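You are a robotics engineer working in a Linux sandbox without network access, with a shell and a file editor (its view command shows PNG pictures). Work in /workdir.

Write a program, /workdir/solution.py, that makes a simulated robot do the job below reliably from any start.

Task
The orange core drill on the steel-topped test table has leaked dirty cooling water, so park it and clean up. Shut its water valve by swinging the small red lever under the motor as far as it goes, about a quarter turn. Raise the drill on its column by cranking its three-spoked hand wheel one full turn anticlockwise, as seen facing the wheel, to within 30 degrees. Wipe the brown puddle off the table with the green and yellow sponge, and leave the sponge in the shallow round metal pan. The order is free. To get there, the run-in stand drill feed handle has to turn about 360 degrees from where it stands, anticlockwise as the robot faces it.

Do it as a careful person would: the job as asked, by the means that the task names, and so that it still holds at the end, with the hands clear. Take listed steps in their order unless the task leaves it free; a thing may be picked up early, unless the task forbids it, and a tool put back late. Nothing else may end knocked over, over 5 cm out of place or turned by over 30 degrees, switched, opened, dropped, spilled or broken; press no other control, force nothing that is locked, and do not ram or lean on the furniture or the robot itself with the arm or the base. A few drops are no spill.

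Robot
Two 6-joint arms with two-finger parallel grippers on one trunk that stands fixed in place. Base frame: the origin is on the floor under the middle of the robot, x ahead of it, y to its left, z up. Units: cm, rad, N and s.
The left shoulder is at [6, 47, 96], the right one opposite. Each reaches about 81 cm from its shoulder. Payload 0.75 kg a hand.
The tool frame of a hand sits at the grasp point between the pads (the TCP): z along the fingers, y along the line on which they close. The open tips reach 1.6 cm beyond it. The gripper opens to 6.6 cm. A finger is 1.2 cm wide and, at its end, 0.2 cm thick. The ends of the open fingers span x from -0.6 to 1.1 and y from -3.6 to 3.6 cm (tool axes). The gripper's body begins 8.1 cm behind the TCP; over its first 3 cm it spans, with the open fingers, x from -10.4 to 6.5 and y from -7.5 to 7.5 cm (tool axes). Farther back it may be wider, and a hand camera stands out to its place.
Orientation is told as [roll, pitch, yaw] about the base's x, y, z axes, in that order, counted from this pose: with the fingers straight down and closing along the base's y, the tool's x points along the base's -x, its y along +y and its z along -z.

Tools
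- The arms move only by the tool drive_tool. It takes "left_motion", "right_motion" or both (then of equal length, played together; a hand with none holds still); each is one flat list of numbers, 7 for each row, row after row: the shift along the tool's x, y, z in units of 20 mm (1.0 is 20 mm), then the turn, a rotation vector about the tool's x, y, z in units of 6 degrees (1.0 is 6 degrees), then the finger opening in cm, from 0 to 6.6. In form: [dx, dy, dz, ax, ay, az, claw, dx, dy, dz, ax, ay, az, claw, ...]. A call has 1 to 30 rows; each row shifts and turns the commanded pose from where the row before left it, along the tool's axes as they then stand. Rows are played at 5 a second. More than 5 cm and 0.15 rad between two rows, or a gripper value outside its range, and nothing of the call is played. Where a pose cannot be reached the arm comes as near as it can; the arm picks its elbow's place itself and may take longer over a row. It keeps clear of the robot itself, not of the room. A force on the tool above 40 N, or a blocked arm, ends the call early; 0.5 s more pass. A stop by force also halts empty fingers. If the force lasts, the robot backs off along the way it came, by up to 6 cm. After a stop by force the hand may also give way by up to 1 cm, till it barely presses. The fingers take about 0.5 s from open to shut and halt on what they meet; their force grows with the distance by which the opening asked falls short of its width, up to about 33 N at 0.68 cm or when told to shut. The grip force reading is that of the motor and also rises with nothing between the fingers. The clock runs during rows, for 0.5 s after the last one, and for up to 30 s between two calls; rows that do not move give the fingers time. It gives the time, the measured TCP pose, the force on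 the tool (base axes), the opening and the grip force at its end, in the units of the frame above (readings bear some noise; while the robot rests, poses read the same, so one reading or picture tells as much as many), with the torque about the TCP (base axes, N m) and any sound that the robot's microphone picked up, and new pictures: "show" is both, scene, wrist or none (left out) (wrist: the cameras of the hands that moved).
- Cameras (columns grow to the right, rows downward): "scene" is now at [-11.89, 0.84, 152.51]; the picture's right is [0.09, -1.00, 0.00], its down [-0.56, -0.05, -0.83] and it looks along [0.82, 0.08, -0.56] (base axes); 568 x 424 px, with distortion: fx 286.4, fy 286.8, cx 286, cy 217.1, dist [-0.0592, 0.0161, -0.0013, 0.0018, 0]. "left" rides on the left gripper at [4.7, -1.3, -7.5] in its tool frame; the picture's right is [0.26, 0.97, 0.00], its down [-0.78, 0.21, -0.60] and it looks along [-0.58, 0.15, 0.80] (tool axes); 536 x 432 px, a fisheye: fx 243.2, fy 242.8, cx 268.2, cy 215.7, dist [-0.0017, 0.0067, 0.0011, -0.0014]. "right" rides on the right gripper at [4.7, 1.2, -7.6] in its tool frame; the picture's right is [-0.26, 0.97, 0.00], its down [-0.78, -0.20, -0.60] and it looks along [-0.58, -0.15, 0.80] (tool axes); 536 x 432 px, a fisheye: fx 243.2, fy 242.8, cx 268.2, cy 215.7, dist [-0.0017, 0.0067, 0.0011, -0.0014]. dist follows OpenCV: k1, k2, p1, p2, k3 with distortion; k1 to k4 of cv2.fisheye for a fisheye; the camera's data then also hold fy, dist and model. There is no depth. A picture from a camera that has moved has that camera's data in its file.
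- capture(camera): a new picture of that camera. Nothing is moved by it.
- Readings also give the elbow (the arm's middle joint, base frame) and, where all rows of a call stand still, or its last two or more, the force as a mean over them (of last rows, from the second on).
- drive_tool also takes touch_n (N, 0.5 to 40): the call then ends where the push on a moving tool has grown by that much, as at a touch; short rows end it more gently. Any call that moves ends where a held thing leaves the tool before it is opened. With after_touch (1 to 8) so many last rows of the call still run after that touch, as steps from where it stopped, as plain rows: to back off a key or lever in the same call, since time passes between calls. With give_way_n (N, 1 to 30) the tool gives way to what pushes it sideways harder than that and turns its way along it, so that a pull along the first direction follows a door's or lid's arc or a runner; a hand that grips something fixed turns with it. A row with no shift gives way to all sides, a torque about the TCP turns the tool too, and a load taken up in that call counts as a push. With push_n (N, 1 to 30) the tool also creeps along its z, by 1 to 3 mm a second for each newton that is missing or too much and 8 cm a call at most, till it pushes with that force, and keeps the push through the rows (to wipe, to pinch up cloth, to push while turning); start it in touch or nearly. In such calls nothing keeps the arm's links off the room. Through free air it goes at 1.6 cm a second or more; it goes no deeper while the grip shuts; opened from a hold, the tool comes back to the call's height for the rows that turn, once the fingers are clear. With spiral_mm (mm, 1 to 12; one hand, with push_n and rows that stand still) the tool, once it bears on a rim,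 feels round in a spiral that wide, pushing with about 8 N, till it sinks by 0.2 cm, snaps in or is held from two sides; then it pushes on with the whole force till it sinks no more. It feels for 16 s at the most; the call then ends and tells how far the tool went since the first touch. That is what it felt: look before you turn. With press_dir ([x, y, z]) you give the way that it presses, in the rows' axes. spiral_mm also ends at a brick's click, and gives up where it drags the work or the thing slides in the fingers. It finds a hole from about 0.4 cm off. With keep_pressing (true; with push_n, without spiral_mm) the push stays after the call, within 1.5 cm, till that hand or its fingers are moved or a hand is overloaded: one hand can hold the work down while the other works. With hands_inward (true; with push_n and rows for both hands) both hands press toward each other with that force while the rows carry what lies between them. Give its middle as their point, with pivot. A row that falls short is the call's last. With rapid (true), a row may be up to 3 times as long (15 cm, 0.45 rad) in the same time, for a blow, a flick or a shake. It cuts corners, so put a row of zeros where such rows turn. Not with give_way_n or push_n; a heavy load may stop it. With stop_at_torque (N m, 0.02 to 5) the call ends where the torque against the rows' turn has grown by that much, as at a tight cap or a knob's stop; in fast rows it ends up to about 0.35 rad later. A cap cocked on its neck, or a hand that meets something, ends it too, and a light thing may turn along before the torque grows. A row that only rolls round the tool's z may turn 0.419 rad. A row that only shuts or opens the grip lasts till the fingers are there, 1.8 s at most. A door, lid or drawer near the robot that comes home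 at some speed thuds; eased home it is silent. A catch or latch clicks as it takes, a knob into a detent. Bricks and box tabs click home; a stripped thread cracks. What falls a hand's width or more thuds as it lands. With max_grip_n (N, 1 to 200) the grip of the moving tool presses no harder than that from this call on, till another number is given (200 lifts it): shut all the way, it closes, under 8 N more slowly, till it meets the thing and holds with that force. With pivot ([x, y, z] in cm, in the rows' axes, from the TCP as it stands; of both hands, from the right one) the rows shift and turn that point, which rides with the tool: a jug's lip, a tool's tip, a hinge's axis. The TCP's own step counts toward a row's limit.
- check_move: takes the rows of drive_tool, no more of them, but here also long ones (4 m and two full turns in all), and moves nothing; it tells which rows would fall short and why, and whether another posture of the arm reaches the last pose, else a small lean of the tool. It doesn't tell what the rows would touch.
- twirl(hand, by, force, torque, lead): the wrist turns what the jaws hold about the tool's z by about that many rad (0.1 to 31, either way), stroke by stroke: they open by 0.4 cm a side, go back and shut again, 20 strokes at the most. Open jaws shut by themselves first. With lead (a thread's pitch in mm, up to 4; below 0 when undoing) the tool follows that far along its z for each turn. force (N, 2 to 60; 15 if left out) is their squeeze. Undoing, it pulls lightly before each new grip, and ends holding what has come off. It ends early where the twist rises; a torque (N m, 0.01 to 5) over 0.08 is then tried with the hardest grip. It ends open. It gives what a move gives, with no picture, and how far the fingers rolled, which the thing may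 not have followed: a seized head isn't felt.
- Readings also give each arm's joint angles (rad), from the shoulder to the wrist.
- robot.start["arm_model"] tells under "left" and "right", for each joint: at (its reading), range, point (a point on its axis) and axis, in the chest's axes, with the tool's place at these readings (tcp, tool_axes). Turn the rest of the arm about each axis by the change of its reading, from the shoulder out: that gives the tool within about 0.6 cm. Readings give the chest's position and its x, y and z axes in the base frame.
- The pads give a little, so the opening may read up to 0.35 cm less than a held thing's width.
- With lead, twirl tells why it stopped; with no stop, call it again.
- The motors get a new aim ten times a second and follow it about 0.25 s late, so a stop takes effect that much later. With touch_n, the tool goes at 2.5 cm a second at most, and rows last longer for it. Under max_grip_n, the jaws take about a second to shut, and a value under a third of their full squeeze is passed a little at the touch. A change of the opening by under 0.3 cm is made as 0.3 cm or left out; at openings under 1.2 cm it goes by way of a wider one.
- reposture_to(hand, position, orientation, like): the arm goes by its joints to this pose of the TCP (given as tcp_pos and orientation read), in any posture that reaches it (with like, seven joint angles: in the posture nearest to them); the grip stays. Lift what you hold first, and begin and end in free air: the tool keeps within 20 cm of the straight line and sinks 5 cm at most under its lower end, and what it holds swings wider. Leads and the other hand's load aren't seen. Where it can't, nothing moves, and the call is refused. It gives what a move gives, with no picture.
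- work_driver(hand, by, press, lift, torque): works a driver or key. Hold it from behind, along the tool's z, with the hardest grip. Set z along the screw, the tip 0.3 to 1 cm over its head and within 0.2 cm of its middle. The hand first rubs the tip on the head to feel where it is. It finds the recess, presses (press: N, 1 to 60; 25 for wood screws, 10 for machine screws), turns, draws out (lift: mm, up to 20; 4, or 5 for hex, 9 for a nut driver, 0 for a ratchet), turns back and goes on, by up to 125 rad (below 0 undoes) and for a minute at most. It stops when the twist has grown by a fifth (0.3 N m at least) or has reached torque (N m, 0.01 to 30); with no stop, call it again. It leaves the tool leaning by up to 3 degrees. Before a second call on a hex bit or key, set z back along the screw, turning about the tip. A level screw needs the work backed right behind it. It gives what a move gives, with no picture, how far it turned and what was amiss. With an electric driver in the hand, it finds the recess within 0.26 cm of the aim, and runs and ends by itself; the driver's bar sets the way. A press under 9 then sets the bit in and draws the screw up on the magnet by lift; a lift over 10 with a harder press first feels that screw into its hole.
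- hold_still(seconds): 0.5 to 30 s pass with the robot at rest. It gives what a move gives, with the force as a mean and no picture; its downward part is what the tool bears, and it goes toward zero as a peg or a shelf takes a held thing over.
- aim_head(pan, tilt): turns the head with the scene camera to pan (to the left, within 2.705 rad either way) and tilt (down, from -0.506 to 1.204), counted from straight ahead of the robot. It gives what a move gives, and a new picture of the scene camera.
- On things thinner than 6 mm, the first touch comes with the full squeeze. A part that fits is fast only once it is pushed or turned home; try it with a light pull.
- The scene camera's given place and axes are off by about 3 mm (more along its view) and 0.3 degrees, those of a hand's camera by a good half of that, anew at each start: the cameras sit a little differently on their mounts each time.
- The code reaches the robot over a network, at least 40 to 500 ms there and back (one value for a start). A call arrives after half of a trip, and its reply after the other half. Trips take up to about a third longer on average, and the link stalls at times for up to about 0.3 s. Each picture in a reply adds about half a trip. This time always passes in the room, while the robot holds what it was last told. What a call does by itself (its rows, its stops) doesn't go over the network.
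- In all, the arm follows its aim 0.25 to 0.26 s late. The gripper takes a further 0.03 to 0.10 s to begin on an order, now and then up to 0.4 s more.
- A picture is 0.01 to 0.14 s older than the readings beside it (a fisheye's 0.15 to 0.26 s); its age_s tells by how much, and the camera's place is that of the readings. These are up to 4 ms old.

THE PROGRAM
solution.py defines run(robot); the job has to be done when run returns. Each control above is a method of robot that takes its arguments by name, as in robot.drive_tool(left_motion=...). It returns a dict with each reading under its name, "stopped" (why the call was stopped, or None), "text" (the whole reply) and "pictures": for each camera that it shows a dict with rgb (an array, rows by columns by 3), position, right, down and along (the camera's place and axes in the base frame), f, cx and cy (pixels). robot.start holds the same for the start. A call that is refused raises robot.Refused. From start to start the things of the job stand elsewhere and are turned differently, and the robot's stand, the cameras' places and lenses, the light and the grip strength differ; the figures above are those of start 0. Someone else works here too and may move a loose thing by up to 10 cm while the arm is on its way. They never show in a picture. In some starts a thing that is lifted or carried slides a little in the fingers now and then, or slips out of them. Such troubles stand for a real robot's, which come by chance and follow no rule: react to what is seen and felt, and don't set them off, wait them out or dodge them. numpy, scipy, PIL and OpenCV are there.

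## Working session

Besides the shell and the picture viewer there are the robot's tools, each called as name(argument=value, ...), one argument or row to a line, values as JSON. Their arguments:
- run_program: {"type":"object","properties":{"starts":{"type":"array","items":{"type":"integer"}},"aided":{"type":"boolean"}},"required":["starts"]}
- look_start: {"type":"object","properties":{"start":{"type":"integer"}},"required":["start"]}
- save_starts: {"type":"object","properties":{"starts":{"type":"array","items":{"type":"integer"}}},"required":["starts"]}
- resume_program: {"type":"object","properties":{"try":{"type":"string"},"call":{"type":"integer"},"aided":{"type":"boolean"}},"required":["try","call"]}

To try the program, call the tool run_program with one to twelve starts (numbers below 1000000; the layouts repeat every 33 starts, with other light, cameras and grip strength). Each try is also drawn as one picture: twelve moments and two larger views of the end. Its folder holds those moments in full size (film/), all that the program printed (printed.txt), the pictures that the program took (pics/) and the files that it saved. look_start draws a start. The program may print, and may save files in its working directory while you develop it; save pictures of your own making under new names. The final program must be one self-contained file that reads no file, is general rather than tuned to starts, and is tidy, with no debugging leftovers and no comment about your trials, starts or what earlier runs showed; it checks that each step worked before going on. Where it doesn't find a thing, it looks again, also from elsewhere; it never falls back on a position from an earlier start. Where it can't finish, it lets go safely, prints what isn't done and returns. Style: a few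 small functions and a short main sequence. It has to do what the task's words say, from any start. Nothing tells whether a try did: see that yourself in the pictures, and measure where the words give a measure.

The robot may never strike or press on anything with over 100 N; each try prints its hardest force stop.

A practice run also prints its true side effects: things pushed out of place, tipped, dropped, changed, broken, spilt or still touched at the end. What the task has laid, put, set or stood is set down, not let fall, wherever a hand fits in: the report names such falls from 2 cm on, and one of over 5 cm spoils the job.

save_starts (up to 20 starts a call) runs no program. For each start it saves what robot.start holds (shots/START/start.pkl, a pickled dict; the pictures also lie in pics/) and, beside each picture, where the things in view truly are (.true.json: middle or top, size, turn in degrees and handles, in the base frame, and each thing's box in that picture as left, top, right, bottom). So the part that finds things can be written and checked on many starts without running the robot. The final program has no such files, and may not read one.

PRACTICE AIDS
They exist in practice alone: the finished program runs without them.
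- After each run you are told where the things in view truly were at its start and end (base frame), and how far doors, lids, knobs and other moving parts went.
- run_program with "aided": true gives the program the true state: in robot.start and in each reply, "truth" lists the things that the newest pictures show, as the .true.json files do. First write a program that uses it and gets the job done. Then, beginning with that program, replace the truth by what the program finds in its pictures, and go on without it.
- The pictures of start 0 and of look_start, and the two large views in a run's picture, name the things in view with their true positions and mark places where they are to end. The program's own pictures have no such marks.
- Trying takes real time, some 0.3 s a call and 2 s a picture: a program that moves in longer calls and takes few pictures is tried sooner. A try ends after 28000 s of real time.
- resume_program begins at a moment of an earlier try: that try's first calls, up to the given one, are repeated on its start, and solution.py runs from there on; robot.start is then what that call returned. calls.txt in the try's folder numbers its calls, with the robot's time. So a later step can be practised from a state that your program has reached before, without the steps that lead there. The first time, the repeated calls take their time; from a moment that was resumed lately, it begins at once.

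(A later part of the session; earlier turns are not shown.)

View /workdir/pics/m.png

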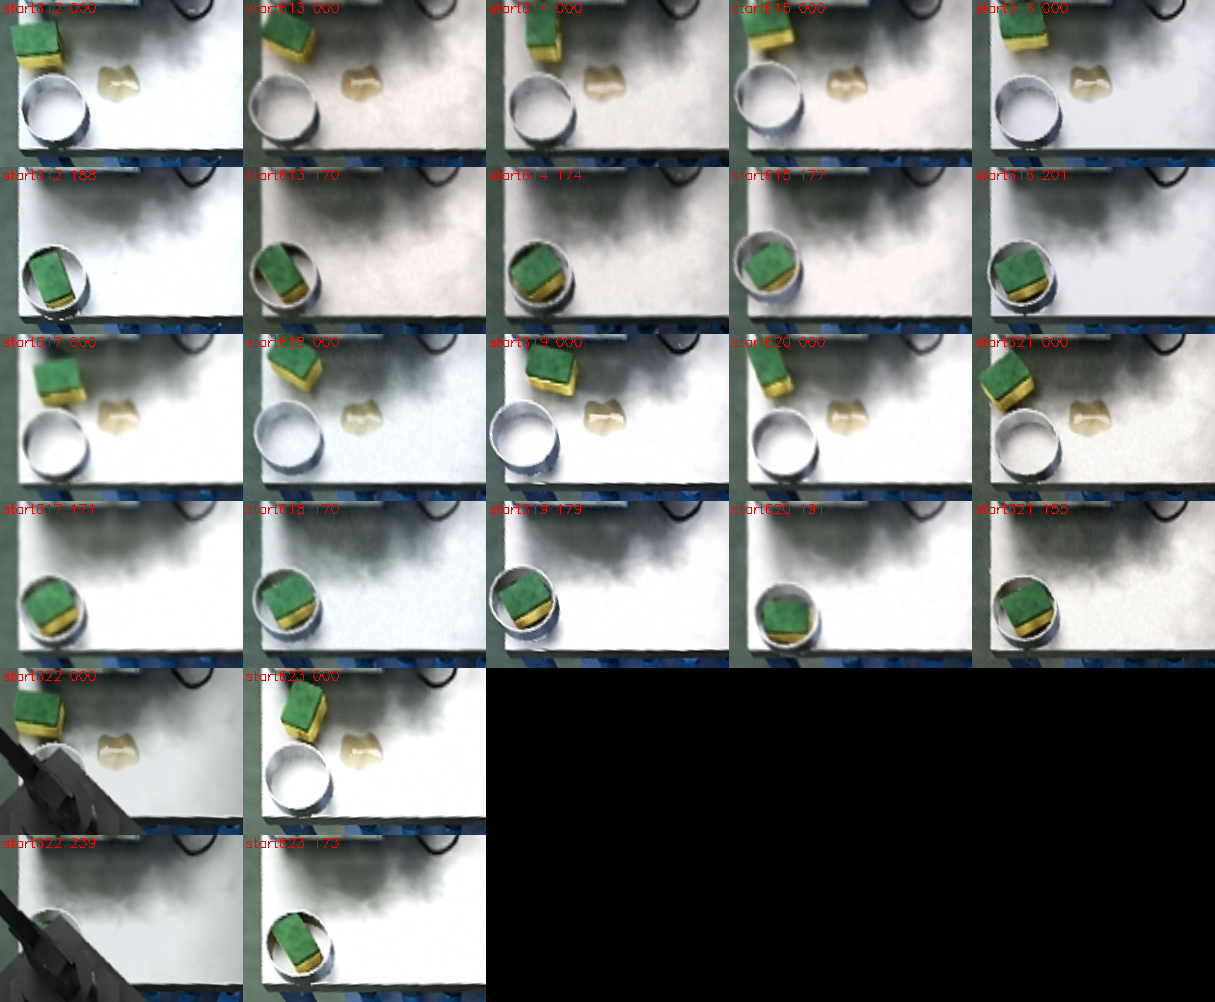

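run_program(
  starts=[624,625,626,627,628,629,630,631,632,633,636,655],
)

```text
start 624: the program ran to its end; ended at 227 s after 149 calls; force stops 4, the hardest at 40 N; side effects: none; picture: runs/072_start624/film.png
truly, at the start (base frame, cm): run-in stand drill water valve middle [78.3, -32.5, 92.1], turned to 80.0 degrees (shut 0.0, open 80.0); run-in stand drill feed handle middle [71.2, -24.2, 108.5], turned to 0.1 degrees (shut 0.0, open 360.0); sponge middle [73.2, 25.8, 73.6]; drip pan middle [57.3, 31.6, 73.5], turned 90.0 degrees
truly, at the end (base frame, cm): run-in stand drill water valve middle [78.3, -30.9, 103.0], turned to 0.0 degrees (shut 0.0, open 80.0); run-in stand drill feed handle middle [71.2, -24.2, 117.2], turned to -355.6 degrees (shut 0.0, open 360.0); sponge middle [57.2, 30.4, 73.9]; drip pan middle [57.5, 31.6, 73.5], turned 91.0 degrees
truly, parts that move: run-in stand drill water valve turns from 0 (shut) to 80 (open) degrees: 80 at the start, -0 to 80 on the way, 0 at the end; run-in stand drill feed handle turns from 0 (shut) to 360 (open) degrees: 0.1 at the start, -356.3 to 0.9 on the way, -355.6 at the end; run-in stand drill switch turns from -25 (shut) to 25 (open) degrees: -25 at the start, -25 to -25 on the way, -25 at the end; run-in stand drill carriage slides from 0 (shut) to 260 (open) mm: -0 at the start, -0.2 to 87.1 on the way, 86.9 at the end; run-in stand drill carriage lock turns from 0 (shut) to 180 (open) degrees: 0 at the start, 0 to 0 on the way, -0 at the end; run-in stand drill spindle turns from 0 (shut) to 360 (open) degrees: 0 at the start, 0 to 0 on the way, 0 at the end; run-in stand power switch turns from 0 (shut) to 90 (open) degrees: 0 at the start, 0 to 0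 on the way, 0 at the end; run-in stand volts dial turns from 0 (shut) to 180 (open) degrees: 0 at the start, 0 to 0 on the way, 0 at the end
Done: raise the drill.
Done: shut the water valve.
Done: take the hand clear of the drill.
Done: wipe up and leave the sponge in the pan.
Done: take the hand clear of the table.

start 625: the program ran to its end; ended at 183 s after 120 calls; force stops 1, the hardest at 40 N; side effects: none; picture: runs/072_start625/film.png
truly, at the start (base frame, cm): run-in stand drill water valve middle [73.3, -32.5, 92.1], turned to 80.0 degrees (shut 0.0, open 80.0); run-in stand drill feed handle middle [66.2, -24.2, 108.5], turned to 0.1 degrees (shut 0.0, open 360.0); sponge middle [66.2, 31.5, 73.6]; drip pan middle [51.5, 29.6, 73.5], turned -99.0 degrees
truly, at the end (base frame, cm): run-in stand drill water valve middle [73.3, -30.9, 103.1], turned to 0.0 degrees (shut 0.0, open 80.0); run-in stand drill feed handle middle [66.2, -24.2, 117.3], turned to -360.8 degrees (shut 0.0, open 360.0); sponge middle [52.2, 29.0, 73.9]; drip pan middle [52.1, 29.5, 73.5], turned -98.0 degrees
truly, parts that move: run-in stand drill water valve turns from 0 (shut) to 80 (open) degrees: 80 at the start, -0 to 80 on the way, 0 at the end; run-in stand drill feed handle turns from 0 (shut) to 360 (open) degrees: 0.1 at the start, -361.8 to 0.6 on the way, -360.8 at the end; run-in stand drill carriage slides from 0 (shut) to 260 (open) mm: -0 at the start, -0.2 to 88.4 on the way, 88.2 at the end; run-in stand drill switch turns from -25 (shut) to 25 (open) degrees: -25 at the start, -25 to -25 on the way, -25 at the end; run-in stand drill carriage lock turns from 0 (shut) to 180 (open) degrees: 0 at the start, 0 to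 0 on the way, -0 at the end; run-in stand drill spindle turns from 0 (shut) to 360 (open) degrees: 0 at the start, 0 to 0 on the way, 0 at the end; run-in stand power switch turns from 0 (shut) to 90 (open) degrees: 0 at the start, 0 to 0 on the way, 0 at the end; run-in stand volts dial turns from 0 (shut) to 180 (open) degrees: 0 at the start, 0 to 0 on the way, 0 at the end
Done: raise the drill.
Done: shut the water valve.
Done: take the hand clear of the drill.
Done: wipe up and leave the sponge in the pan.
Done: take the hand clear of the table.

start 626: the program ran to its end; ended at 220 s after 141 calls; force stops 0; side effects: none; picture: runs/072_start626/film.png
truly, at the start (base frame, cm): run-in stand drill water valve middle [68.3, -32.5, 92.1], turned to 80.0 degrees (shut 0.0, open 80.0); run-in stand drill feed handle middle [61.2, -24.2, 108.5], turned to 0.1 degrees (shut 0.0, open 360.0); sponge middle [62.8, 27.4, 73.6]; drip pan middle [46.5, 28.0, 73.5], turned -90.0 degrees; run-in stand drill carriage middle [70.0, -31.3, 110.5], slid to -0.0 (shut 0.0, open 26.0)
truly, at the end (base frame, cm): run-in stand drill water valve middle [68.3, -30.9, 102.7], turned to 0.0 degrees (shut 0.0, open 80.0); run-in stand drill feed handle middle [61.2, -24.2, 116.9], turned to -344.9 degrees (shut 0.0, open 360.0); sponge middle [47.1, 28.5, 73.9]; drip pan middle [46.4, 28.3, 73.5], turned -89.0 degrees; run-in stand drill carriage middle [70.0, -31.3, 119.0], slid to 8.43 (shut 0.0, open 26.0)
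truly, parts that move: run-in stand drill water valve turns from 0 (shut) to 80 (open) degrees: 80 at the start, -0 to 80 on the way, 0 at the end; run-in stand drill feed handle turns from 0 (shut) to 360 (open) degrees: 0.1 at the start, -345.9 to 0.2 on the way, -344.9 at the end; run-in stand drill carriage slides from 0 (shut) to 260 (open) mm: -0 at the start, -0 to 84.5 on the way, 84.3 at the end; run-in stand drill switch turns from -25 (shut) to 25 (open) degrees: -25 at the start, -25 to -25 on the way, -25 at the end; run-in stand drill carriage lock turns from 0 (shut) to 180 (open) degrees: 0 at the start, 0 to 0 on the way, -0 at the end; run-in stand drill spindle turns from 0 (shut) to 360 (open) degrees: 0 at the start, 0 to 0 on the way, 0 at the end; run-in stand power switch turns from 0 (shut) to 90 (open) degrees: 0 at the start, 0 to 0 on the way, -0 at the end; run-in stand volts dial turns from 0 (shut) to 180 (open) degrees: 0 at the start, 0 to 0 on the way, 0 at the end
Done: raise the drill.
Done: shut the water valve.
Done: take the hand clear of the drill.
Done: wipe up and leave the sponge in the pan.
Done: take the hand clear of the table.

start 627: the program ran to its end; ended at 184 s after 131 calls; force stops 1, the hardest at 40 N; side effects: none; picture: runs/072_start627/film.png
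truly, at the start (base frame, cm): run-in stand drill water valve middle [73.3, -32.5, 92.1], turned to 80.0 degrees (shut 0.0, open 80.0); run-in stand drill feed handle middle [66.2, -24.2, 108.5], turned to 0.1 degrees (shut 0.0, open 360.0); sponge middle [65.9, 25.9, 73.6]; drip pan middle [51.5, 28.0, 73.5], turned -90.0 degrees
truly, at the end (base frame, cm): run-in stand drill water valve middle [73.3, -30.9, 103.2], turned to 0.0 degrees (shut 0.0, open 80.0); run-in stand drill feed handle middle [66.2, -24.2, 117.4], turned to -364.3 degrees (shut 0.0, open 360.0); sponge middle [52.0, 27.8, 73.9]; drip pan middle [51.5, 27.6, 73.5], turned -90.0 degrees
truly, parts that move: run-in stand drill water valve turns from 0 (shut) to 80 (open) degrees: 80 at the start, -0 to 80 on the way, 0 at the end; run-in stand drill feed handle turns from 0 (shut) to 360 (open) degrees: 0.1 at the start, -365 to 0.7 on the way, -364.3 at the end; run-in stand drill carriage slides from 0 (shut) to 260 (open) mm: -0 at the start, -0.2 to 89.2 on the way, 89 at the end; run-in stand drill switch turns from -25 (shut) to 25 (open) degrees: -25 at the start, -25 to -25 on the way, -25 at the end; run-in stand drill carriage lock turns from 0 (shut) to 180 (open) degrees: 0 at the start, 0 to 0 on the way, -0 at the end; run-in stand drill spindle turns from 0 (shut) to 360 (open) degrees: 0 at the start, 0 to 0 on the way, 0 at the end; run-in stand volts dial turns from 0 (shut) to 180 (open) degrees: 0 at the start, 0 to 0 on the way, 0 at the end; run-in stand power switch turns from 0 (shut) to 90 (open) degrees: 0 at the start, 0 to 0 on the way, 0 at the end
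Done: raise the drill.
Done: shut the water valve.
Done: take the hand clear of the drill.
Done: wipe up and leave the sponge in the pan.
Done: take the hand clear of the table.

start 628: the program ran to its end; ended at 258 s after 149 calls; force stops 2, the hardest at 40 N; side effects: none; picture: runs/072_start628/film.png
truly, at the start (base frame, cm): run-in stand drill water valve middle [73.3, -32.5, 92.1], turned to 80.0 degrees (shut 0.0, open 80.0); run-in stand drill feed handle middle [66.2, -24.2, 108.5], turned to 0.1 degrees (shut 0.0, open 360.0); sponge middle [66.6, 28.3, 73.6]; drip pan middle [51.5, 28.0, 73.5], turned -90.0 degrees
truly, at the end (base frame, cm): run-in stand drill water valve middle [73.3, -30.9, 102.9], turned to 0.0 degrees (shut 0.0, open 80.0); run-in stand drill feed handle middle [66.2, -24.2, 117.1], turned to -351.4 degrees (shut 0.0, open 360.0); sponge middle [52.0, 27.1, 73.9]; drip pan middle [51.5, 28.1, 73.5], turned -90.0 degrees
truly, parts that move: run-in stand drill water valve turns from 0 (shut) to 80 (open) degrees: 80 at the start, -0 to 80 on the way, 0 at the end; run-in stand drill feed handle turns from 0 (shut) to 360 (open) degrees: 0.1 at the start, -352.2 to 0.3 on the way, -351.4 at the end; run-in stand drill carriage slides from 0 (shut) to 260 (open) mm: -0 at the start, -0.1 to 86.1 on the way, 85.9 at the end; run-in stand drill switch turns from -25 (shut) to 25 (open) degrees: -25 at the start, -25 to -25 on the way, -25 at the end; run-in stand drill carriage lock turns from 0 (shut) to 180 (open) degrees: 0 at the start, 0 to 0 on the way, -0 at the end; run-in stand drill spindle turns from 0 (shut) to 360 (open) degrees: 0 at the start, 0 to 0 on the way, 0 at the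 end; run-in stand power switch turns from 0 (shut) to 90 (open) degrees: 0 at the start, 0 to 0 on the way, 0 at the end; run-in stand volts dial turns from 0 (shut) to 180 (open) degrees: 0 at the start, 0 to 0 on the way, 0 at the end
Done: raise the drill.
Done: shut the water valve.
Done: take the hand clear of the drill.
Done: wipe up and leave the sponge in the pan.
Done: take the hand clear of the table.

start 629: the program ran to its end; ended at 269 s after 147 calls; force stops 0; side effects: none; picture: runs/072_start629/film.png
truly, at the start (base frame, cm): run-in stand drill water valve middle [73.3, -37.5, 92.1], turned to 80.0 degrees (shut 0.0, open 80.0); run-in stand drill feed handle middle [66.2, -29.2, 108.5], turned to 0.1 degrees (shut 0.0, open 360.0); sponge middle [70.6, 23.8, 73.6]; drip pan middle [51.5, 23.0, 73.5], turned -90.0 degrees
truly, at the end (base frame, cm): run-in stand drill water valve middle [73.3, -35.9, 102.8], turned to 0.0 degrees (shut 0.0, open 80.0); run-in stand drill feed handle middle [66.2, -29.2, 117.0], turned to -349.2 degrees (shut 0.0, open 360.0); sponge middle [51.7, 23.1, 73.9]; drip pan middle [51.6, 23.0, 73.5], turned -90.0 degrees
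truly, parts that move: run-in stand drill water valve turns from 0 (shut) to 80 (open) degrees: 80 at the start, -0 to 80 on the way, 0 at the end; run-in stand drill feed handle turns from 0 (shut) to 360 (open) degrees: 0.1 at the start, -350.3 to 0.6 on the way, -349.2 at the end; run-in stand drill carriage slides from 0 (shut) to 260 (open) mm: -0 at the start, -0.1 to 85.6 on the way, 85.3 at the end; run-in stand drill carriage lock turns from 0 (shut) to 180 (open) degrees: 0 at the start, 0 to 0 on the way, -0 at the end; run-in stand drill switch turns from -25 (shut) to 25 (open) degrees: -25 at the start, -25 to -25 on the way, -25 at the end; run-in stand drill spindle turns from 0 (shut) to 360 (open) degrees: 0 at the start, 0 to 0 on the way, 0 at the end; run-in stand power switch turns from 0 (shut) to 90 (open) degrees: 0 at the start, 0 to 0 on the way, 0 at the end; run-in stand volts dial turns from 0 (shut) to 180 (open) degrees: 0 at the start, 0 to 0 on the way, 0 at the end
Done: raise the drill.
Done: shut the water valve.
Done: take the hand clear of the drill.
Done: wipe up and leave the sponge in the pan.
Done: take the hand clear of the table.

start 630: the program ran to its end; ended at 237 s after 139 calls; force stops 2, the hardest at 40 N; side effects: none; picture: runs/072_start630/film.png
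truly, at the start (base frame, cm): run-in stand drill water valve middle [73.3, -32.5, 92.1], turned to 80.0 degrees (shut 0.0, open 80.0); run-in stand drill feed handle middle [66.2, -24.2, 108.5], turned to 0.1 degrees (shut 0.0, open 360.0); sponge middle [67.8, 31.3, 73.6]; drip pan middle [51.5, 28.0, 73.5], turned -90.0 degrees
truly, at the end (base frame, cm): run-in stand drill water valve middle [73.3, -30.9, 102.9], turned to 0.0 degrees (shut 0.0, open 80.0); run-in stand drill feed handle middle [66.2, -24.2, 117.1], turned to -353.3 degrees (shut 0.0, open 360.0); sponge middle [52.3, 28.1, 73.9]; drip pan middle [51.8, 28.3, 73.5], turned -89.0 degrees
truly, parts that move: run-in stand drill water valve turns from 0 (shut) to 80 (open) degrees: 80 at the start, -0 to 80 on the way, 0 at the end; run-in stand drill feed handle turns from 0 (shut) to 360 (open) degrees: 0.1 at the start, -354.1 to 0.8 on the way, -353.3 at the end; run-in stand drill carriage slides from 0 (shut) to 260 (open) mm: -0 at the start, -0.2 to 86.5 on the way, 86.3 at the end; run-in stand drill switch turns from -25 (shut) to 25 (open) degrees: -25 at the start, -25 to -25 on the way, -25 at the end; run-in stand drill carriage lock turns from 0 (shut) to 180 (open) degrees: 0 at the start, 0 to 0 on the way, -0 at the end; run-in stand drill spindle turns from 0 (shut) to 360 (open) degrees: 0 at the start, 0 to 0 on the way, 0 at the end; run-in stand power switch turns from 0 (shut) to 90 (open) degrees: 0 at the start, 0 to 0 on the way, 0 at the end; run-in stand volts dial turns from 0 (shut) to 180 (open) degrees: 0 at the start, 0 to 0 on the way, 0 at the end
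Done: raise the drill.
Done: shut the water valve.
Done: take the hand clear of the drill.
Done: wipe up and leave the sponge in the pan.
Done: take the hand clear of the table.

start 631: the program ran to its end; ended at 307 s after 165 calls; force stops 1, the hardest at 40 N; side effects: none; picture: runs/072_start631/film.png
truly, at the start (base frame, cm): run-in stand drill water valve middle [73.3, -32.5, 92.1], turned to 80.0 degrees (shut 0.0, open 80.0); run-in stand drill feed handle middle [66.2, -24.2, 108.5], turned to 0.1 degrees (shut 0.0, open 360.0); sponge middle [70.1, 21.2, 73.6]; drip pan middle [51.5, 28.0, 73.5], turned -90.0 degrees
truly, at the end (base frame, cm): run-in stand drill water valve middle [73.3, -30.9, 102.9], turned to 0.0 degrees (shut 0.0, open 80.0); run-in stand drill feed handle middle [66.2, -24.2, 117.1], turned to -350.4 degrees (shut 0.0, open 360.0); sponge middle [52.0, 28.3, 73.9]; drip pan middle [51.9, 28.5, 73.5], turned -88.0 degrees
truly, parts that move: run-in stand drill water valve turns from 0 (shut) to 80 (open) degrees: 80 at the start, -0 to 80 on the way, 0 at the end; run-in stand drill feed handle turns from 0 (shut) to 360 (open) degrees: 0.1 at the start, -351.4 to 0.2 on the way, -350.4 at the end; run-in stand drill carriage slides from 0 (shut) to 260 (open) mm: -0 at the start, -0 to 85.9 on the way, 85.6 at the end; run-in stand drill switch turns from -25 (shut) to 25 (open) degrees: -25 at the start, -25 to -25 on the way, -25 at the end; run-in stand drill carriage lock turns from 0 (shut) to 180 (open) degrees: 0 at the start, 0 to 0 on the way, -0 at the end; run-in stand drill spindle turns from 0 (shut) to 360 (open) degrees: 0 at the start, 0 to 0 on the way, 0 at the end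; run-in stand power switch turns from 0 (shut) to 90 (open) degrees: 0 at the start, 0 to 0 on the way, 0 at the end; run-in stand volts dial turns from 0 (shut) to 180 (open) degrees: 0 at the start, 0 to 0 on the way, 0 at the end
Done: raise the drill.
Done: shut the water valve.
Done: take the hand clear of the drill.
Done: wipe up and leave the sponge in the pan.
Done: take the hand clear of the table.

start 632: the program ran to its end; ended at 251 s after 152 calls; force stops 2, the hardest at 40 N; side effects: none; picture: runs/072_start632/film.png
truly, at the start (base frame, cm): run-in stand drill water valve middle [73.3, -32.5, 92.1], turned to 80.0 degrees (shut 0.0, open 80.0); run-in stand drill feed handle middle [66.2, -24.2, 108.5], turned to 0.1 degrees (shut 0.0, open 360.0); sponge middle [65.7, 28.7, 73.6]; drip pan middle [51.5, 28.0, 73.5], turned -90.0 degrees
truly, at the end (base frame, cm): run-in stand drill water valve middle [73.3, -30.9, 103.0], turned to 0.0 degrees (shut 0.0, open 80.0); run-in stand drill feed handle middle [66.2, -24.2, 117.3], turned to -358.1 degrees (shut 0.0, open 360.0); sponge middle [51.6, 27.4, 73.9]; drip pan middle [51.6, 27.8, 73.5], turned -90.0 degrees
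truly, parts that move: run-in stand drill water valve turns from 0 (shut) to 80 (open) degrees: 80 at the start, -0 to 80 on the way, 0 at the end; run-in stand drill feed handle turns from 0 (shut) to 360 (open) degrees: 0.1 at the start, -358.9 to 1 on the way, -358.1 at the end; run-in stand drill carriage slides from 0 (shut) to 260 (open) mm: -0 at the start, -0.2 to 87.7 on the way, 87.5 at the end; run-in stand drill switch turns from -25 (shut) to 25 (open) degrees: -25 at the start, -25 to -25 on the way, -25 at the end; run-in stand drill carriage lock turns from 0 (shut) to 180 (open) degrees: 0 at the start, 0 to 0 on the way, -0 at the end; run-in stand drill spindle turns from 0 (shut) to 360 (open) degrees: 0 at the start, 0 to 0 on the way, 0 at the end; run-in stand power switch turns from 0 (shut) to 90 (open) degrees: 0 at the start, 0 to 0 on the way, 0 at the end; run-in stand volts dial turns from 0 (shut) to 180 (open) degrees: 0 at the start, 0 to 0 on the way, 0 at the end
Done: raise the drill.
Done: shut the water valve.
Done: take the hand clear of the drill.
Done: wipe up and leave the sponge in the pan.
Done: take the hand clear of the table.

start 633: the program ran to its end; ended at 271 s after 174 calls; force stops 6, the hardest at 59 N; side effects: none; picture: runs/072_start633/film.png
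truly, at the start (base frame, cm): run-in stand drill water valve middle [25.3, -71.3, 92.1], turned to 80.0 degrees (shut 0.0, open 80.0); run-in stand drill feed handle middle [26.2, -60.4, 108.5], turned to 0.1 degrees (shut 0.0, open 360.0); sponge middle [61.3, -22.1, 73.6]; drip pan middle [52.7, -13.1, 73.5], turned -135.0 degrees; run-in stand drill carriage lock middle [40.0, -59.0, 109.0], turned to 0.0 degrees (shut 0.0, open 180.0); run-in stand drill carriage middle [27.4, -71.6, 110.5], slid to -0.0 (shut 0.0, open 26.0); run-in stand drill plug middle [55.7, -50.1, 86.0], turned -135.0 degrees; run-in stand drill cord middle [46.6, -67.5, 84.8]; run-in stand drill spindle middle [22.6, -76.4, 88.0], turned to 0.0 degrees (shut 0.0, open 360.0)
truly, at the end (base frame, cm): run-in stand drill water valve middle [26.5, -70.2, 102.9], turned to 0.1 degrees (shut 0.0, open 80.0); run-in stand drill feed handle middle [26.2, -60.4, 117.1], turned to -353.0 degrees (shut 0.0, open 360.0); sponge middle [52.9, -14.2, 73.9]; drip pan middle [52.9, -13.5, 73.5], turned -135.0 degrees; run-in stand drill carriage lock middle [40.0, -59.0, 117.6], turned to -0.0 degrees (shut 0.0, open 180.0); run-in stand drill carriage middle [27.4, -71.6, 119.1], slid to 8.62 (shut 0.0, open 26.0); run-in stand drill spindle middle [22.6, -76.4, 96.7], turned to 0.0 degrees (shut 0.0, open 360.0)
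truly, parts that move: run-in stand drill water valve turns from 0 (shut) to 80 (open) degrees: 80 at the start, -0 to 80 on the way, 0.1 at the end; run-in stand drill feed handle turns from 0 (shut) to 360 (open) degrees: 0.1 at the start, -353 to 0.1 on the way, -353 at the end; run-in stand drill carriage lock turns from 0 (shut) to 180 (open) degrees: 0 at the start, 0 to 0 on the way, -0 at the end; run-in stand drill carriage slides from 0 (shut) to 260 (open) mm: -0 at the start, -0 to 86.3 on the way, 86.2 at the end; run-in stand drill spindle turns from 0 (shut) to 360 (open) degrees: 0 at the start, 0 to 0 on the way, 0 at the end; run-in stand volts dial turns from 0 (shut) to 180 (open) degrees: 0 at the start, 0 to 0 on the way, 0 at the end; run-in stand drill switch turns from -25 (shut) to 25 (open) degrees: -25 at the start, -25 to -25 on the way, -25 at the end; run-in stand power switch turns from 0 (shut) to 90 (open) degrees: 0 at the start, 0 to 0 on the way, 0 at the end
Done: raise the drill.
Done: shut the water valve.
Done: take the hand clear of the drill.
Done: wipe up and leave the sponge in the pan.
Done: take the hand clear of the table.

start 636: the program ran to its end; ended at 343 s after 178 calls; force stops 2, the hardest at 40 N; side effects: none; picture: runs/072_start636/film.png
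truly, at the start (base frame, cm): run-in stand drill water valve middle [73.3, -37.5, 92.1], turned to 80.0 degrees (shut 0.0, open 80.0); run-in stand drill feed handle middle [66.2, -29.2, 108.5], turned to 0.1 degrees (shut 0.0, open 360.0); sponge middle [71.5, 24.6, 73.6]; drip pan middle [57.4, 23.4, 73.5], turned 178.0 degrees
truly, at the end (base frame, cm): run-in stand drill water valve middle [73.3, -35.9, 103.0], turned to 0.0 degrees (shut 0.0, open 80.0); run-in stand drill feed handle middle [66.2, -29.2, 117.2], turned to -356.0 degrees (shut 0.0, open 360.0); sponge middle [58.0, 22.8, 73.9]; drip pan middle [57.9, 23.5, 73.5], turned 179.0 degrees
truly, parts that move: run-in stand drill water valve turns from 0 (shut) to 80 (open) degrees: 80 at the start, -0 to 80 on the way, 0 at the end; run-in stand drill feed handle turns from 0 (shut) to 360 (open) degrees: 0.1 at the start, -356.9 to 1.3 on the way, -356 at the end; run-in stand drill carriage slides from 0 (shut) to 260 (open) mm: -0 at the start, -0.3 to 87.2 on the way, 87 at the end; run-in stand drill carriage lock turns from 0 (shut) to 180 (open) degrees: 0 at the start, 0 to 0 on the way, -0 at the end; run-in stand drill switch turns from -25 (shut) to 25 (open) degrees: -25 at the start, -25 to -25 on the way, -25 at the end; run-in stand drill spindle turns from 0 (shut) to 360 (open) degrees: 0 at the start, 0 to 0 on the way, 0 at the end; run-in stand power switch turns from 0 (shut) to 90 (open) degrees: 0 at the start, 0 to 0 on the way, 0 at the end; run-in stand volts dial turns from 0 (shut) to 180 (open) degrees: 0 at the start, 0 to 0 on the way, 0 at the end
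Done: raise the drill.
Done: shut the water valve.
Done: take the hand clear of the drill.
Done: wipe up and leave the sponge in the pan.
Done: take the hand clear of the table.

start 655: the program ran to its end; ended at 302 s after 204 calls; force stops 1, the hardest at 40 N; side effects: none; picture: runs/072_start655/film.png
truly, at the start (base frame, cm): run-in stand drill water valve middle [74.9, 35.9, 92.1], turned to 80.0 degrees (shut 0.0, open 80.0); run-in stand drill feed handle middle [63.9, 36.8, 108.5], turned to 0.1 degrees (shut 0.0, open 360.0); sponge middle [24.1, 76.2, 73.6]; drip pan middle [16.6, 63.3, 73.5], turned -45.0 degrees; run-in stand drill carriage lock middle [62.5, 50.6, 109.0], turned to 0.0 degrees (shut 0.0, open 180.0); run-in stand drill plug middle [53.6, 66.3, 86.0], turned -45.0 degrees; run-in stand drill switch middle [71.7, 41.8, 123.3], turned to -25.0 degrees (shut -25.0, open 25.0)
truly, at the end (base frame, cm): run-in stand drill water valve middle [73.7, 37.1, 102.8], turned to 1.7 degrees (shut 0.0, open 80.0); run-in stand drill feed handle middle [63.9, 36.8, 117.1], turned to -350.0 degrees (shut 0.0, open 360.0); sponge middle [13.0, 63.8, 73.9]; drip pan middle [13.5, 63.9, 73.5], turned -41.0 degrees; run-in stand drill carriage lock middle [62.5, 50.6, 117.6], turned to -0.0 degrees (shut 0.0, open 180.0); run-in stand drill plug middle [53.6, 66.3, 86.0], turned -45.0 degrees; run-in stand drill switch middle [71.7, 41.8, 131.8], turned to -25.0 degrees (shut -25.0, open 25.0)
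truly, parts that move: run-in stand drill water valve turns from 0 (shut) to 80 (open) degrees: 80 at the start, 1.7 to 80 on the way, 1.7 at the end; run-in stand drill feed handle turns from 0 (shut) to 360 (open) degrees: 0.1 at the start, -352 to 0.1 on the way, -350 at the end; run-in stand drill carriage lock turns from 0 (shut) to 180 (open) degrees: 0 at the start, 0 to 0 on the way, -0 at the end; run-in stand drill switch turns from -25 (shut) to 25 (open) degrees: -25 at the start, -25 to -25 on the way, -25 at the end; run-in stand drill carriage slides from 0 (shut) to 260 (open) mm: -0 at the start, -0 to 86 on the way, 85.5 at the end; run-in stand volts dial turns from 0 (shut) to 180 (open) degrees: 0 at the start, 0 to 0 on the way, 0 at the end; run-in stand drill spindle turns from 0 (shut) to 360 (open) degrees: 0 at the start, 0 to 0 on the way, 0 at the end; run-in stand power switch turns from 0 (shut) to 90 (open) degrees: 0 at the start, 0 to 0 on the way, 0 at the end
Done: raise the drill.
Done: shut the water valve.
Done: take the hand clear of the drill.
Done: wipe up and leave the sponge in the pan.
Done: take the hand clear of the table.
```

```bash
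cd /workdir; python3 dev/ends.py '072*'; cat src/p5_valve.py
```

```text
# ---------------------------------------------------------------- the water valve

LEVER_LENGTH = 5.4
ENTRY, CONTACT = xyz(0, -2.4, -5.0), xyz(0, -1.5, -3.6)


def seen_lever(view, pivot):
    """The pivot and the angle of the lever, the purest red near the expected pivot; None if not seen."""
    plane = pivot + xyz(0, *np.meshgrid(np.arange(-7, 13, 0.07), np.arange(-11, 6, 0.07)))
    red, green, blue = view.colours(plane)
    orange = np.where(red > 1.4 * np.maximum(green, blue) + 45, (green - blue) / (red + 1), 1)
    purest = min(np.quantile(orange, 0.008), 0.05)
    for middle, along, length, width in map(oblong, patches(plane, orange < purest + 0.03)):
        along *= np.sign(along[Y] - along[Z])
        found = middle + (middle - place(view.pose)) * (LEVER_LENGTH / length - 1) - 2.15 * along
        if 4 < length < 7 and 0.7 < width < 2 and abs(found - pivot)[Z] < 2.5:
            return found, np.arctan2(along[Y], -along[Z])
    return None


def lever_path(pivot, start, end, facing):
    """The poses in which the shut fingers come behind the lever and follow it from one angle to the other."""
    entry = carry(turn(X, start), ENTRY) + facing[:3, Z] * xyz(0, 0.9, 0.9)  # slanted fingers bulge toward the hand
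    arc = carry(turn(X, np.linspace(start, end, 8)), CONTACT[None])[:, 0]
    return shift(pivot + np.vstack([entry, arc])) @ facing @ shift(xyz(x=-0.25))


def lever_look(pivot, facing, back=0.0):
    """The pose from which the hand's camera looks at the lever."""
    return lever_path(pivot, 30 * DEG, LEVER_SHUT, facing)[1] @ STAND_OFF @ shift(xyz(z=-back))


def plan_push(arm, pivot):
    """The tool's orientation and the wrist's bend for pushing the lever round."""
    plans, solids, leans = [], arm.bench.solids(), np.arange(-30, 31, 15) * DEG
    for yaw, pitch, roll, way in zip(*grid(leans, leans, 2 * leans, [-1, 1])):
        facing = turn(Z, yaw) @ turn(Y, pitch) @ frame(xyz(), xyz(x=1), xyz(y=-1)) @ turn(Z, roll)
        entry, *arc = lever_path(pivot, LEVER_OPEN, LEVER_SHUT, facing)
        swing = [entry @ wrist_swing(entry, pose) for pose in arc]
        q, spare = arm.ease(np.array([lever_look(pivot, facing, 1), entry @ STAND_OFF, entry, *swing]), way)
        if spare > 0:
            room = min(arm.clearance(q, solids, 0, beyond=-5).min(), 3)
            worth = 3 * min(spare, 20 * DEG) + 0.25 * room - 0.8 * norm([yaw, pitch, roll / 2]) + 0.02 * way * arm.q[4]
            plans += [(worth, facing, way)] if room > 1 else []
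    if not plans:
        raise Failed("the water valve is out of reach")
    return max(plans, key=lambda plan: plan[0])[1:]


def push_lever(arm, path):
    """Swings the lever with the shut fingers, provided that at least their tips have got behind it."""
    arm.grip(0)
    arm.move(path[0] @ shift(xyz(z=-2.5)), 0.4)
    arm.move(path[0], 0.45)
    if norm(place(path[0] - arm.pose)) < 1.6:
        swing = [arm.pointing(pose) for pose in path[1:]]
        arm.glide(*swing, step=0.6)
        arm.glide(swing[3])
    arm.glide(arm.aim @ STAND_OFF)
    arm.grip(WIDE)


def shut_valve(arm):
    """Pushes the lever round till it is seen at the end of its swing, or near it and going no farther."""
    pivot, angles = PIVOT + place(arm.bench.carriage()), []
    facing, way = plan_push(arm, pivot)
    arm.travel(lever_look(pivot, facing, 1), way)
    for attempt in range(8):
        arm.move(lever_look(pivot, facing), 0.7)
        seen = seen_lever(hand_view(arm), pivot)
        if seen is None:
            pivot = pivot + (xyz(-0.5, 2, -1.5) if attempt % 2 else xyz(-0.5, -2, 1))
            continue
        centred, (pivot, angle) = norm(seen[0] - pivot) < 1.5, seen
        if centred:
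            angles.append(angle)
            slant = angles[0] - LEVER_OPEN  # the hand camera's own roll shows in the open lever's angle
            shut = LEVER_SHUT + (slant if abs(slant) < 8 * DEG else 0)
            stuck = len(angles) > 1 and angle < angles[-2] + 1.5 * DEG
            if angle > shut - (8 if stuck else 2) * DEG:
                return
            push_lever(arm, lever_path(pivot, angle, shut + 30 * DEG, facing))
    raise Failed("the water valve is not shut")
```

View /workdir/pics/m.png

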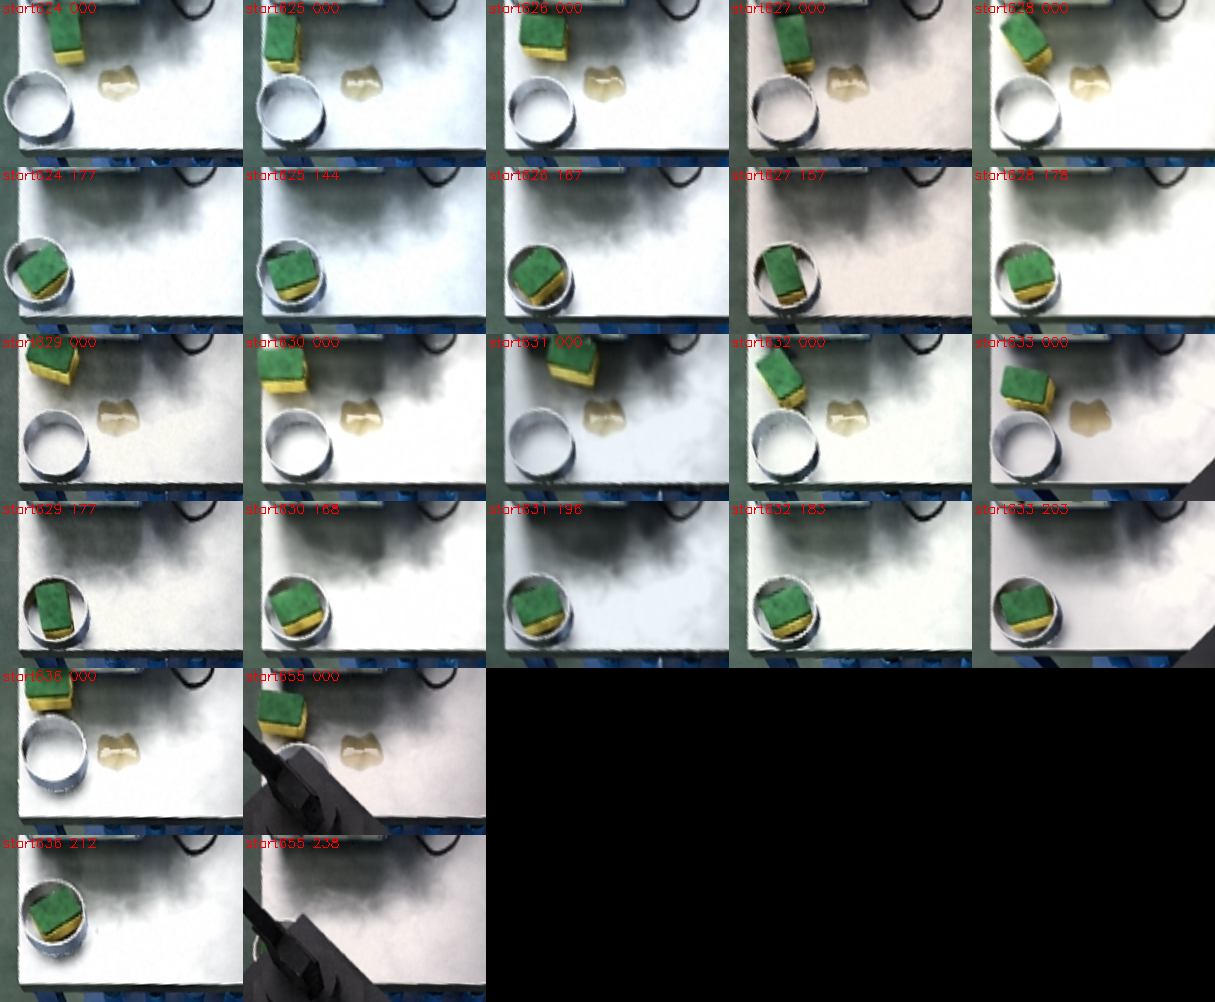

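```bash
cd /workdir; ls runs/072_start655/pics/*.png | tail -14 | xargs -n1 basename | tr '\n' ' '; python3 - <<'EOF'
from PIL import Image, ImageDraw
import glob
fs=sorted(glob.glob('runs/072_start655/pics/*_left.png'))[-9:]
W=Image.new('RGB',(402*3,324*3))
for k,f in enumerate(fs):
    im=Image.open(f).convert('RGB').resize((402,324)); ImageDraw.Draw(im).text((4,4),f.split('/')[-1],fill=(255,255,0)); W.paste(im,(402*(k%3),324*(k//3)))
W.save('pics/z655.png')
EOF
echo; for f in runs/0[5-7]*; do s=${f##*start}; if [ $((s%33)) = 28 ]; then echo -n "$f "; fi; done
```

```text
173_left.png 176_left.png 178_left.png 180_left.png 183_left.png 189_scene.png 209_scene.png 210_left.png 215_scene.png 220_scene.png 228_left.png 236_scene.png 237_left.png 238_scene.png 
runs/051_start457 runs/062_start523 runs/066_start523 runs/067_start556 runs/071_start622 runs/072_start655 
```

View /workdir/pics/z655.png

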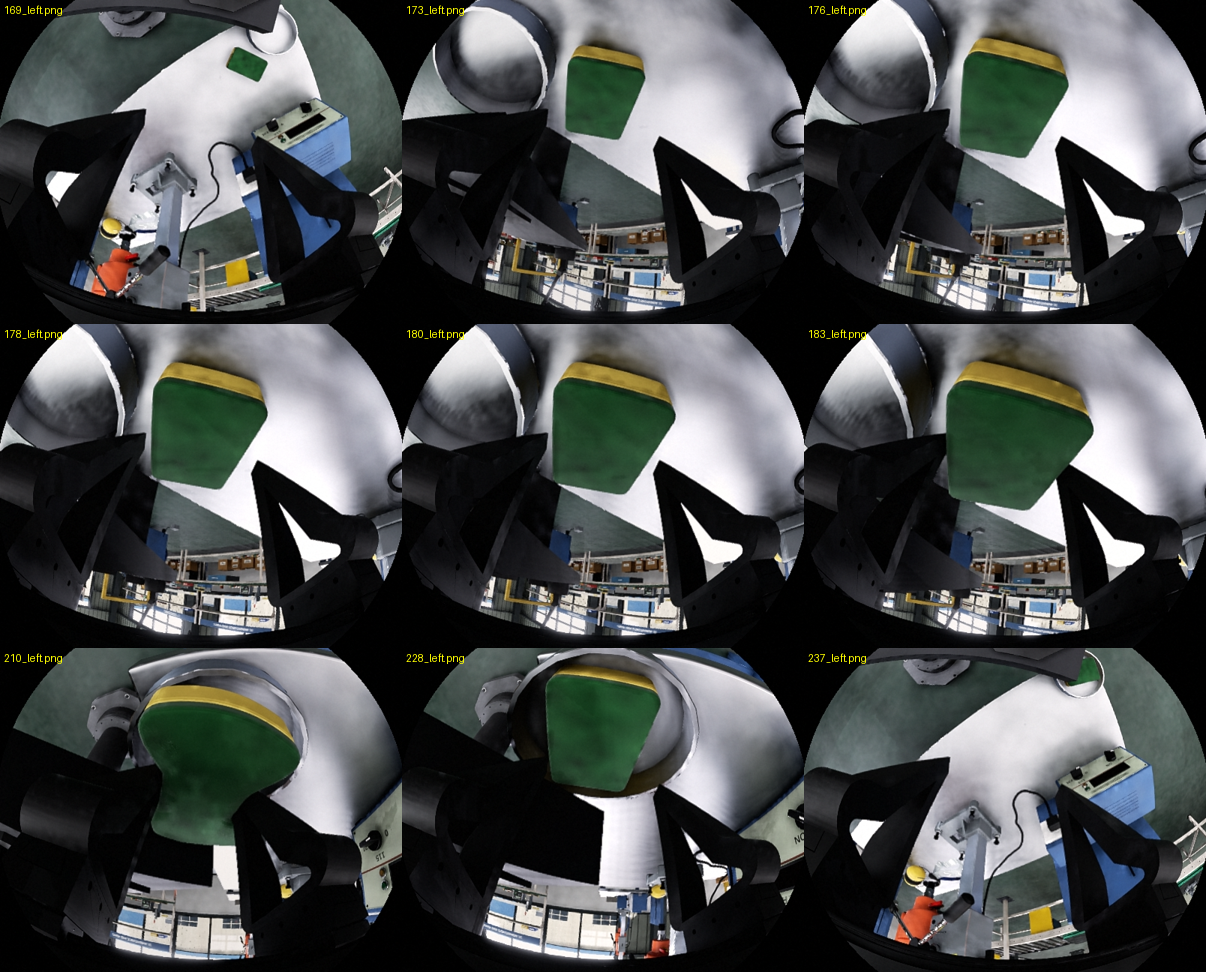

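```bash
cd /workdir; ls runs/072_start655/pics/*.png | xargs -n1 basename | tr '\n' ' '; echo; python3 - <<'EOF'
from PIL import Image, ImageDraw
import glob
fs=[f for f in sorted(glob.glob('runs/072_start655/pics/*.png')) if 100<=int(f.split('/')[-1][:3])<=169][-12:]
W=Image.new('RGB',(310*4,250*3))
for k,f in enumerate(fs):
    im=Image.open(f).convert('RGB')
    if 'scene' in f: im=im.crop((0,150,340,424))
    im=im.resize((310,250)); ImageDraw.Draw(im).text((4,4),f.split('/')[-1],fill=(255,255,0)); W.paste(im,(310*(k%4),250*(k//4)))
W.save('pics/z655.png')
EOF
sed -n '100,150p' runs/072_start655/calls.txt | awk '{printf "%s %s %s; ",$1,$2,substr($4,1,4)}'
```

```text
000_left.png 000_right.png 000_scene.png 001_scene.png 008_left.png 023_scene.png 030_left.png 047_scene.png 053_left.png 069_scene.png 075_left.png 087_left.png 094_scene.png 101_left.png 116_scene.png 117_left.png 125_left.png 128_left.png 130_left.png 132_left.png 135_left.png 144_scene.png 168_scene.png 169_left.png 173_left.png 176_left.png 178_left.png 180_left.png 183_left.png 189_scene.png 209_scene.png 210_left.png 215_scene.png 220_scene.png 228_left.png 236_scene.png 237_left.png 238_scene.png 
100 166.3 capt; 101 167.6 driv; 102 169.2 driv; 103 169.2 capt; 104 170.5 driv; 105 170.6 capt; 106 171.7 driv; 107 171.8 capt; 108 173.3 driv; 109 173.4 capt; 110 174.7 driv; 111 176.6 driv; 112 178.4 driv; 113 180.4 driv; 114 182.4 driv; 115 184.6 driv; 116 186.6 driv; 117 186.7 capt; 118 188.7 driv; 119 189.7 driv; 120 190.6 driv; 121 193.0 driv; 122 194.2 driv; 123 197.2 driv; 124 198.2 driv; 125 199.4 driv; 126 200.7 driv; 127 202.9 driv; 128 204.2 driv; 129 206.6 driv; 130 207.8 driv; 131 209.0 driv; 132 210.2 driv; 133 211.6 driv; 134 214.2 driv; 135 216.0 repo; 136 217.5 repo; 137 219.0 repo; 138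 219.1 capt; 139 219.6 capt; 140 221.9 repo; 141 223.4 repo; 142 224.9 repo; 143 225.0 capt; 144 226.3 driv; 145 227.8 driv; 146 227.8 capt; 147 229.1 driv; 148 229.2 capt; 149 230.4 driv; 150 230.4 capt; 
```

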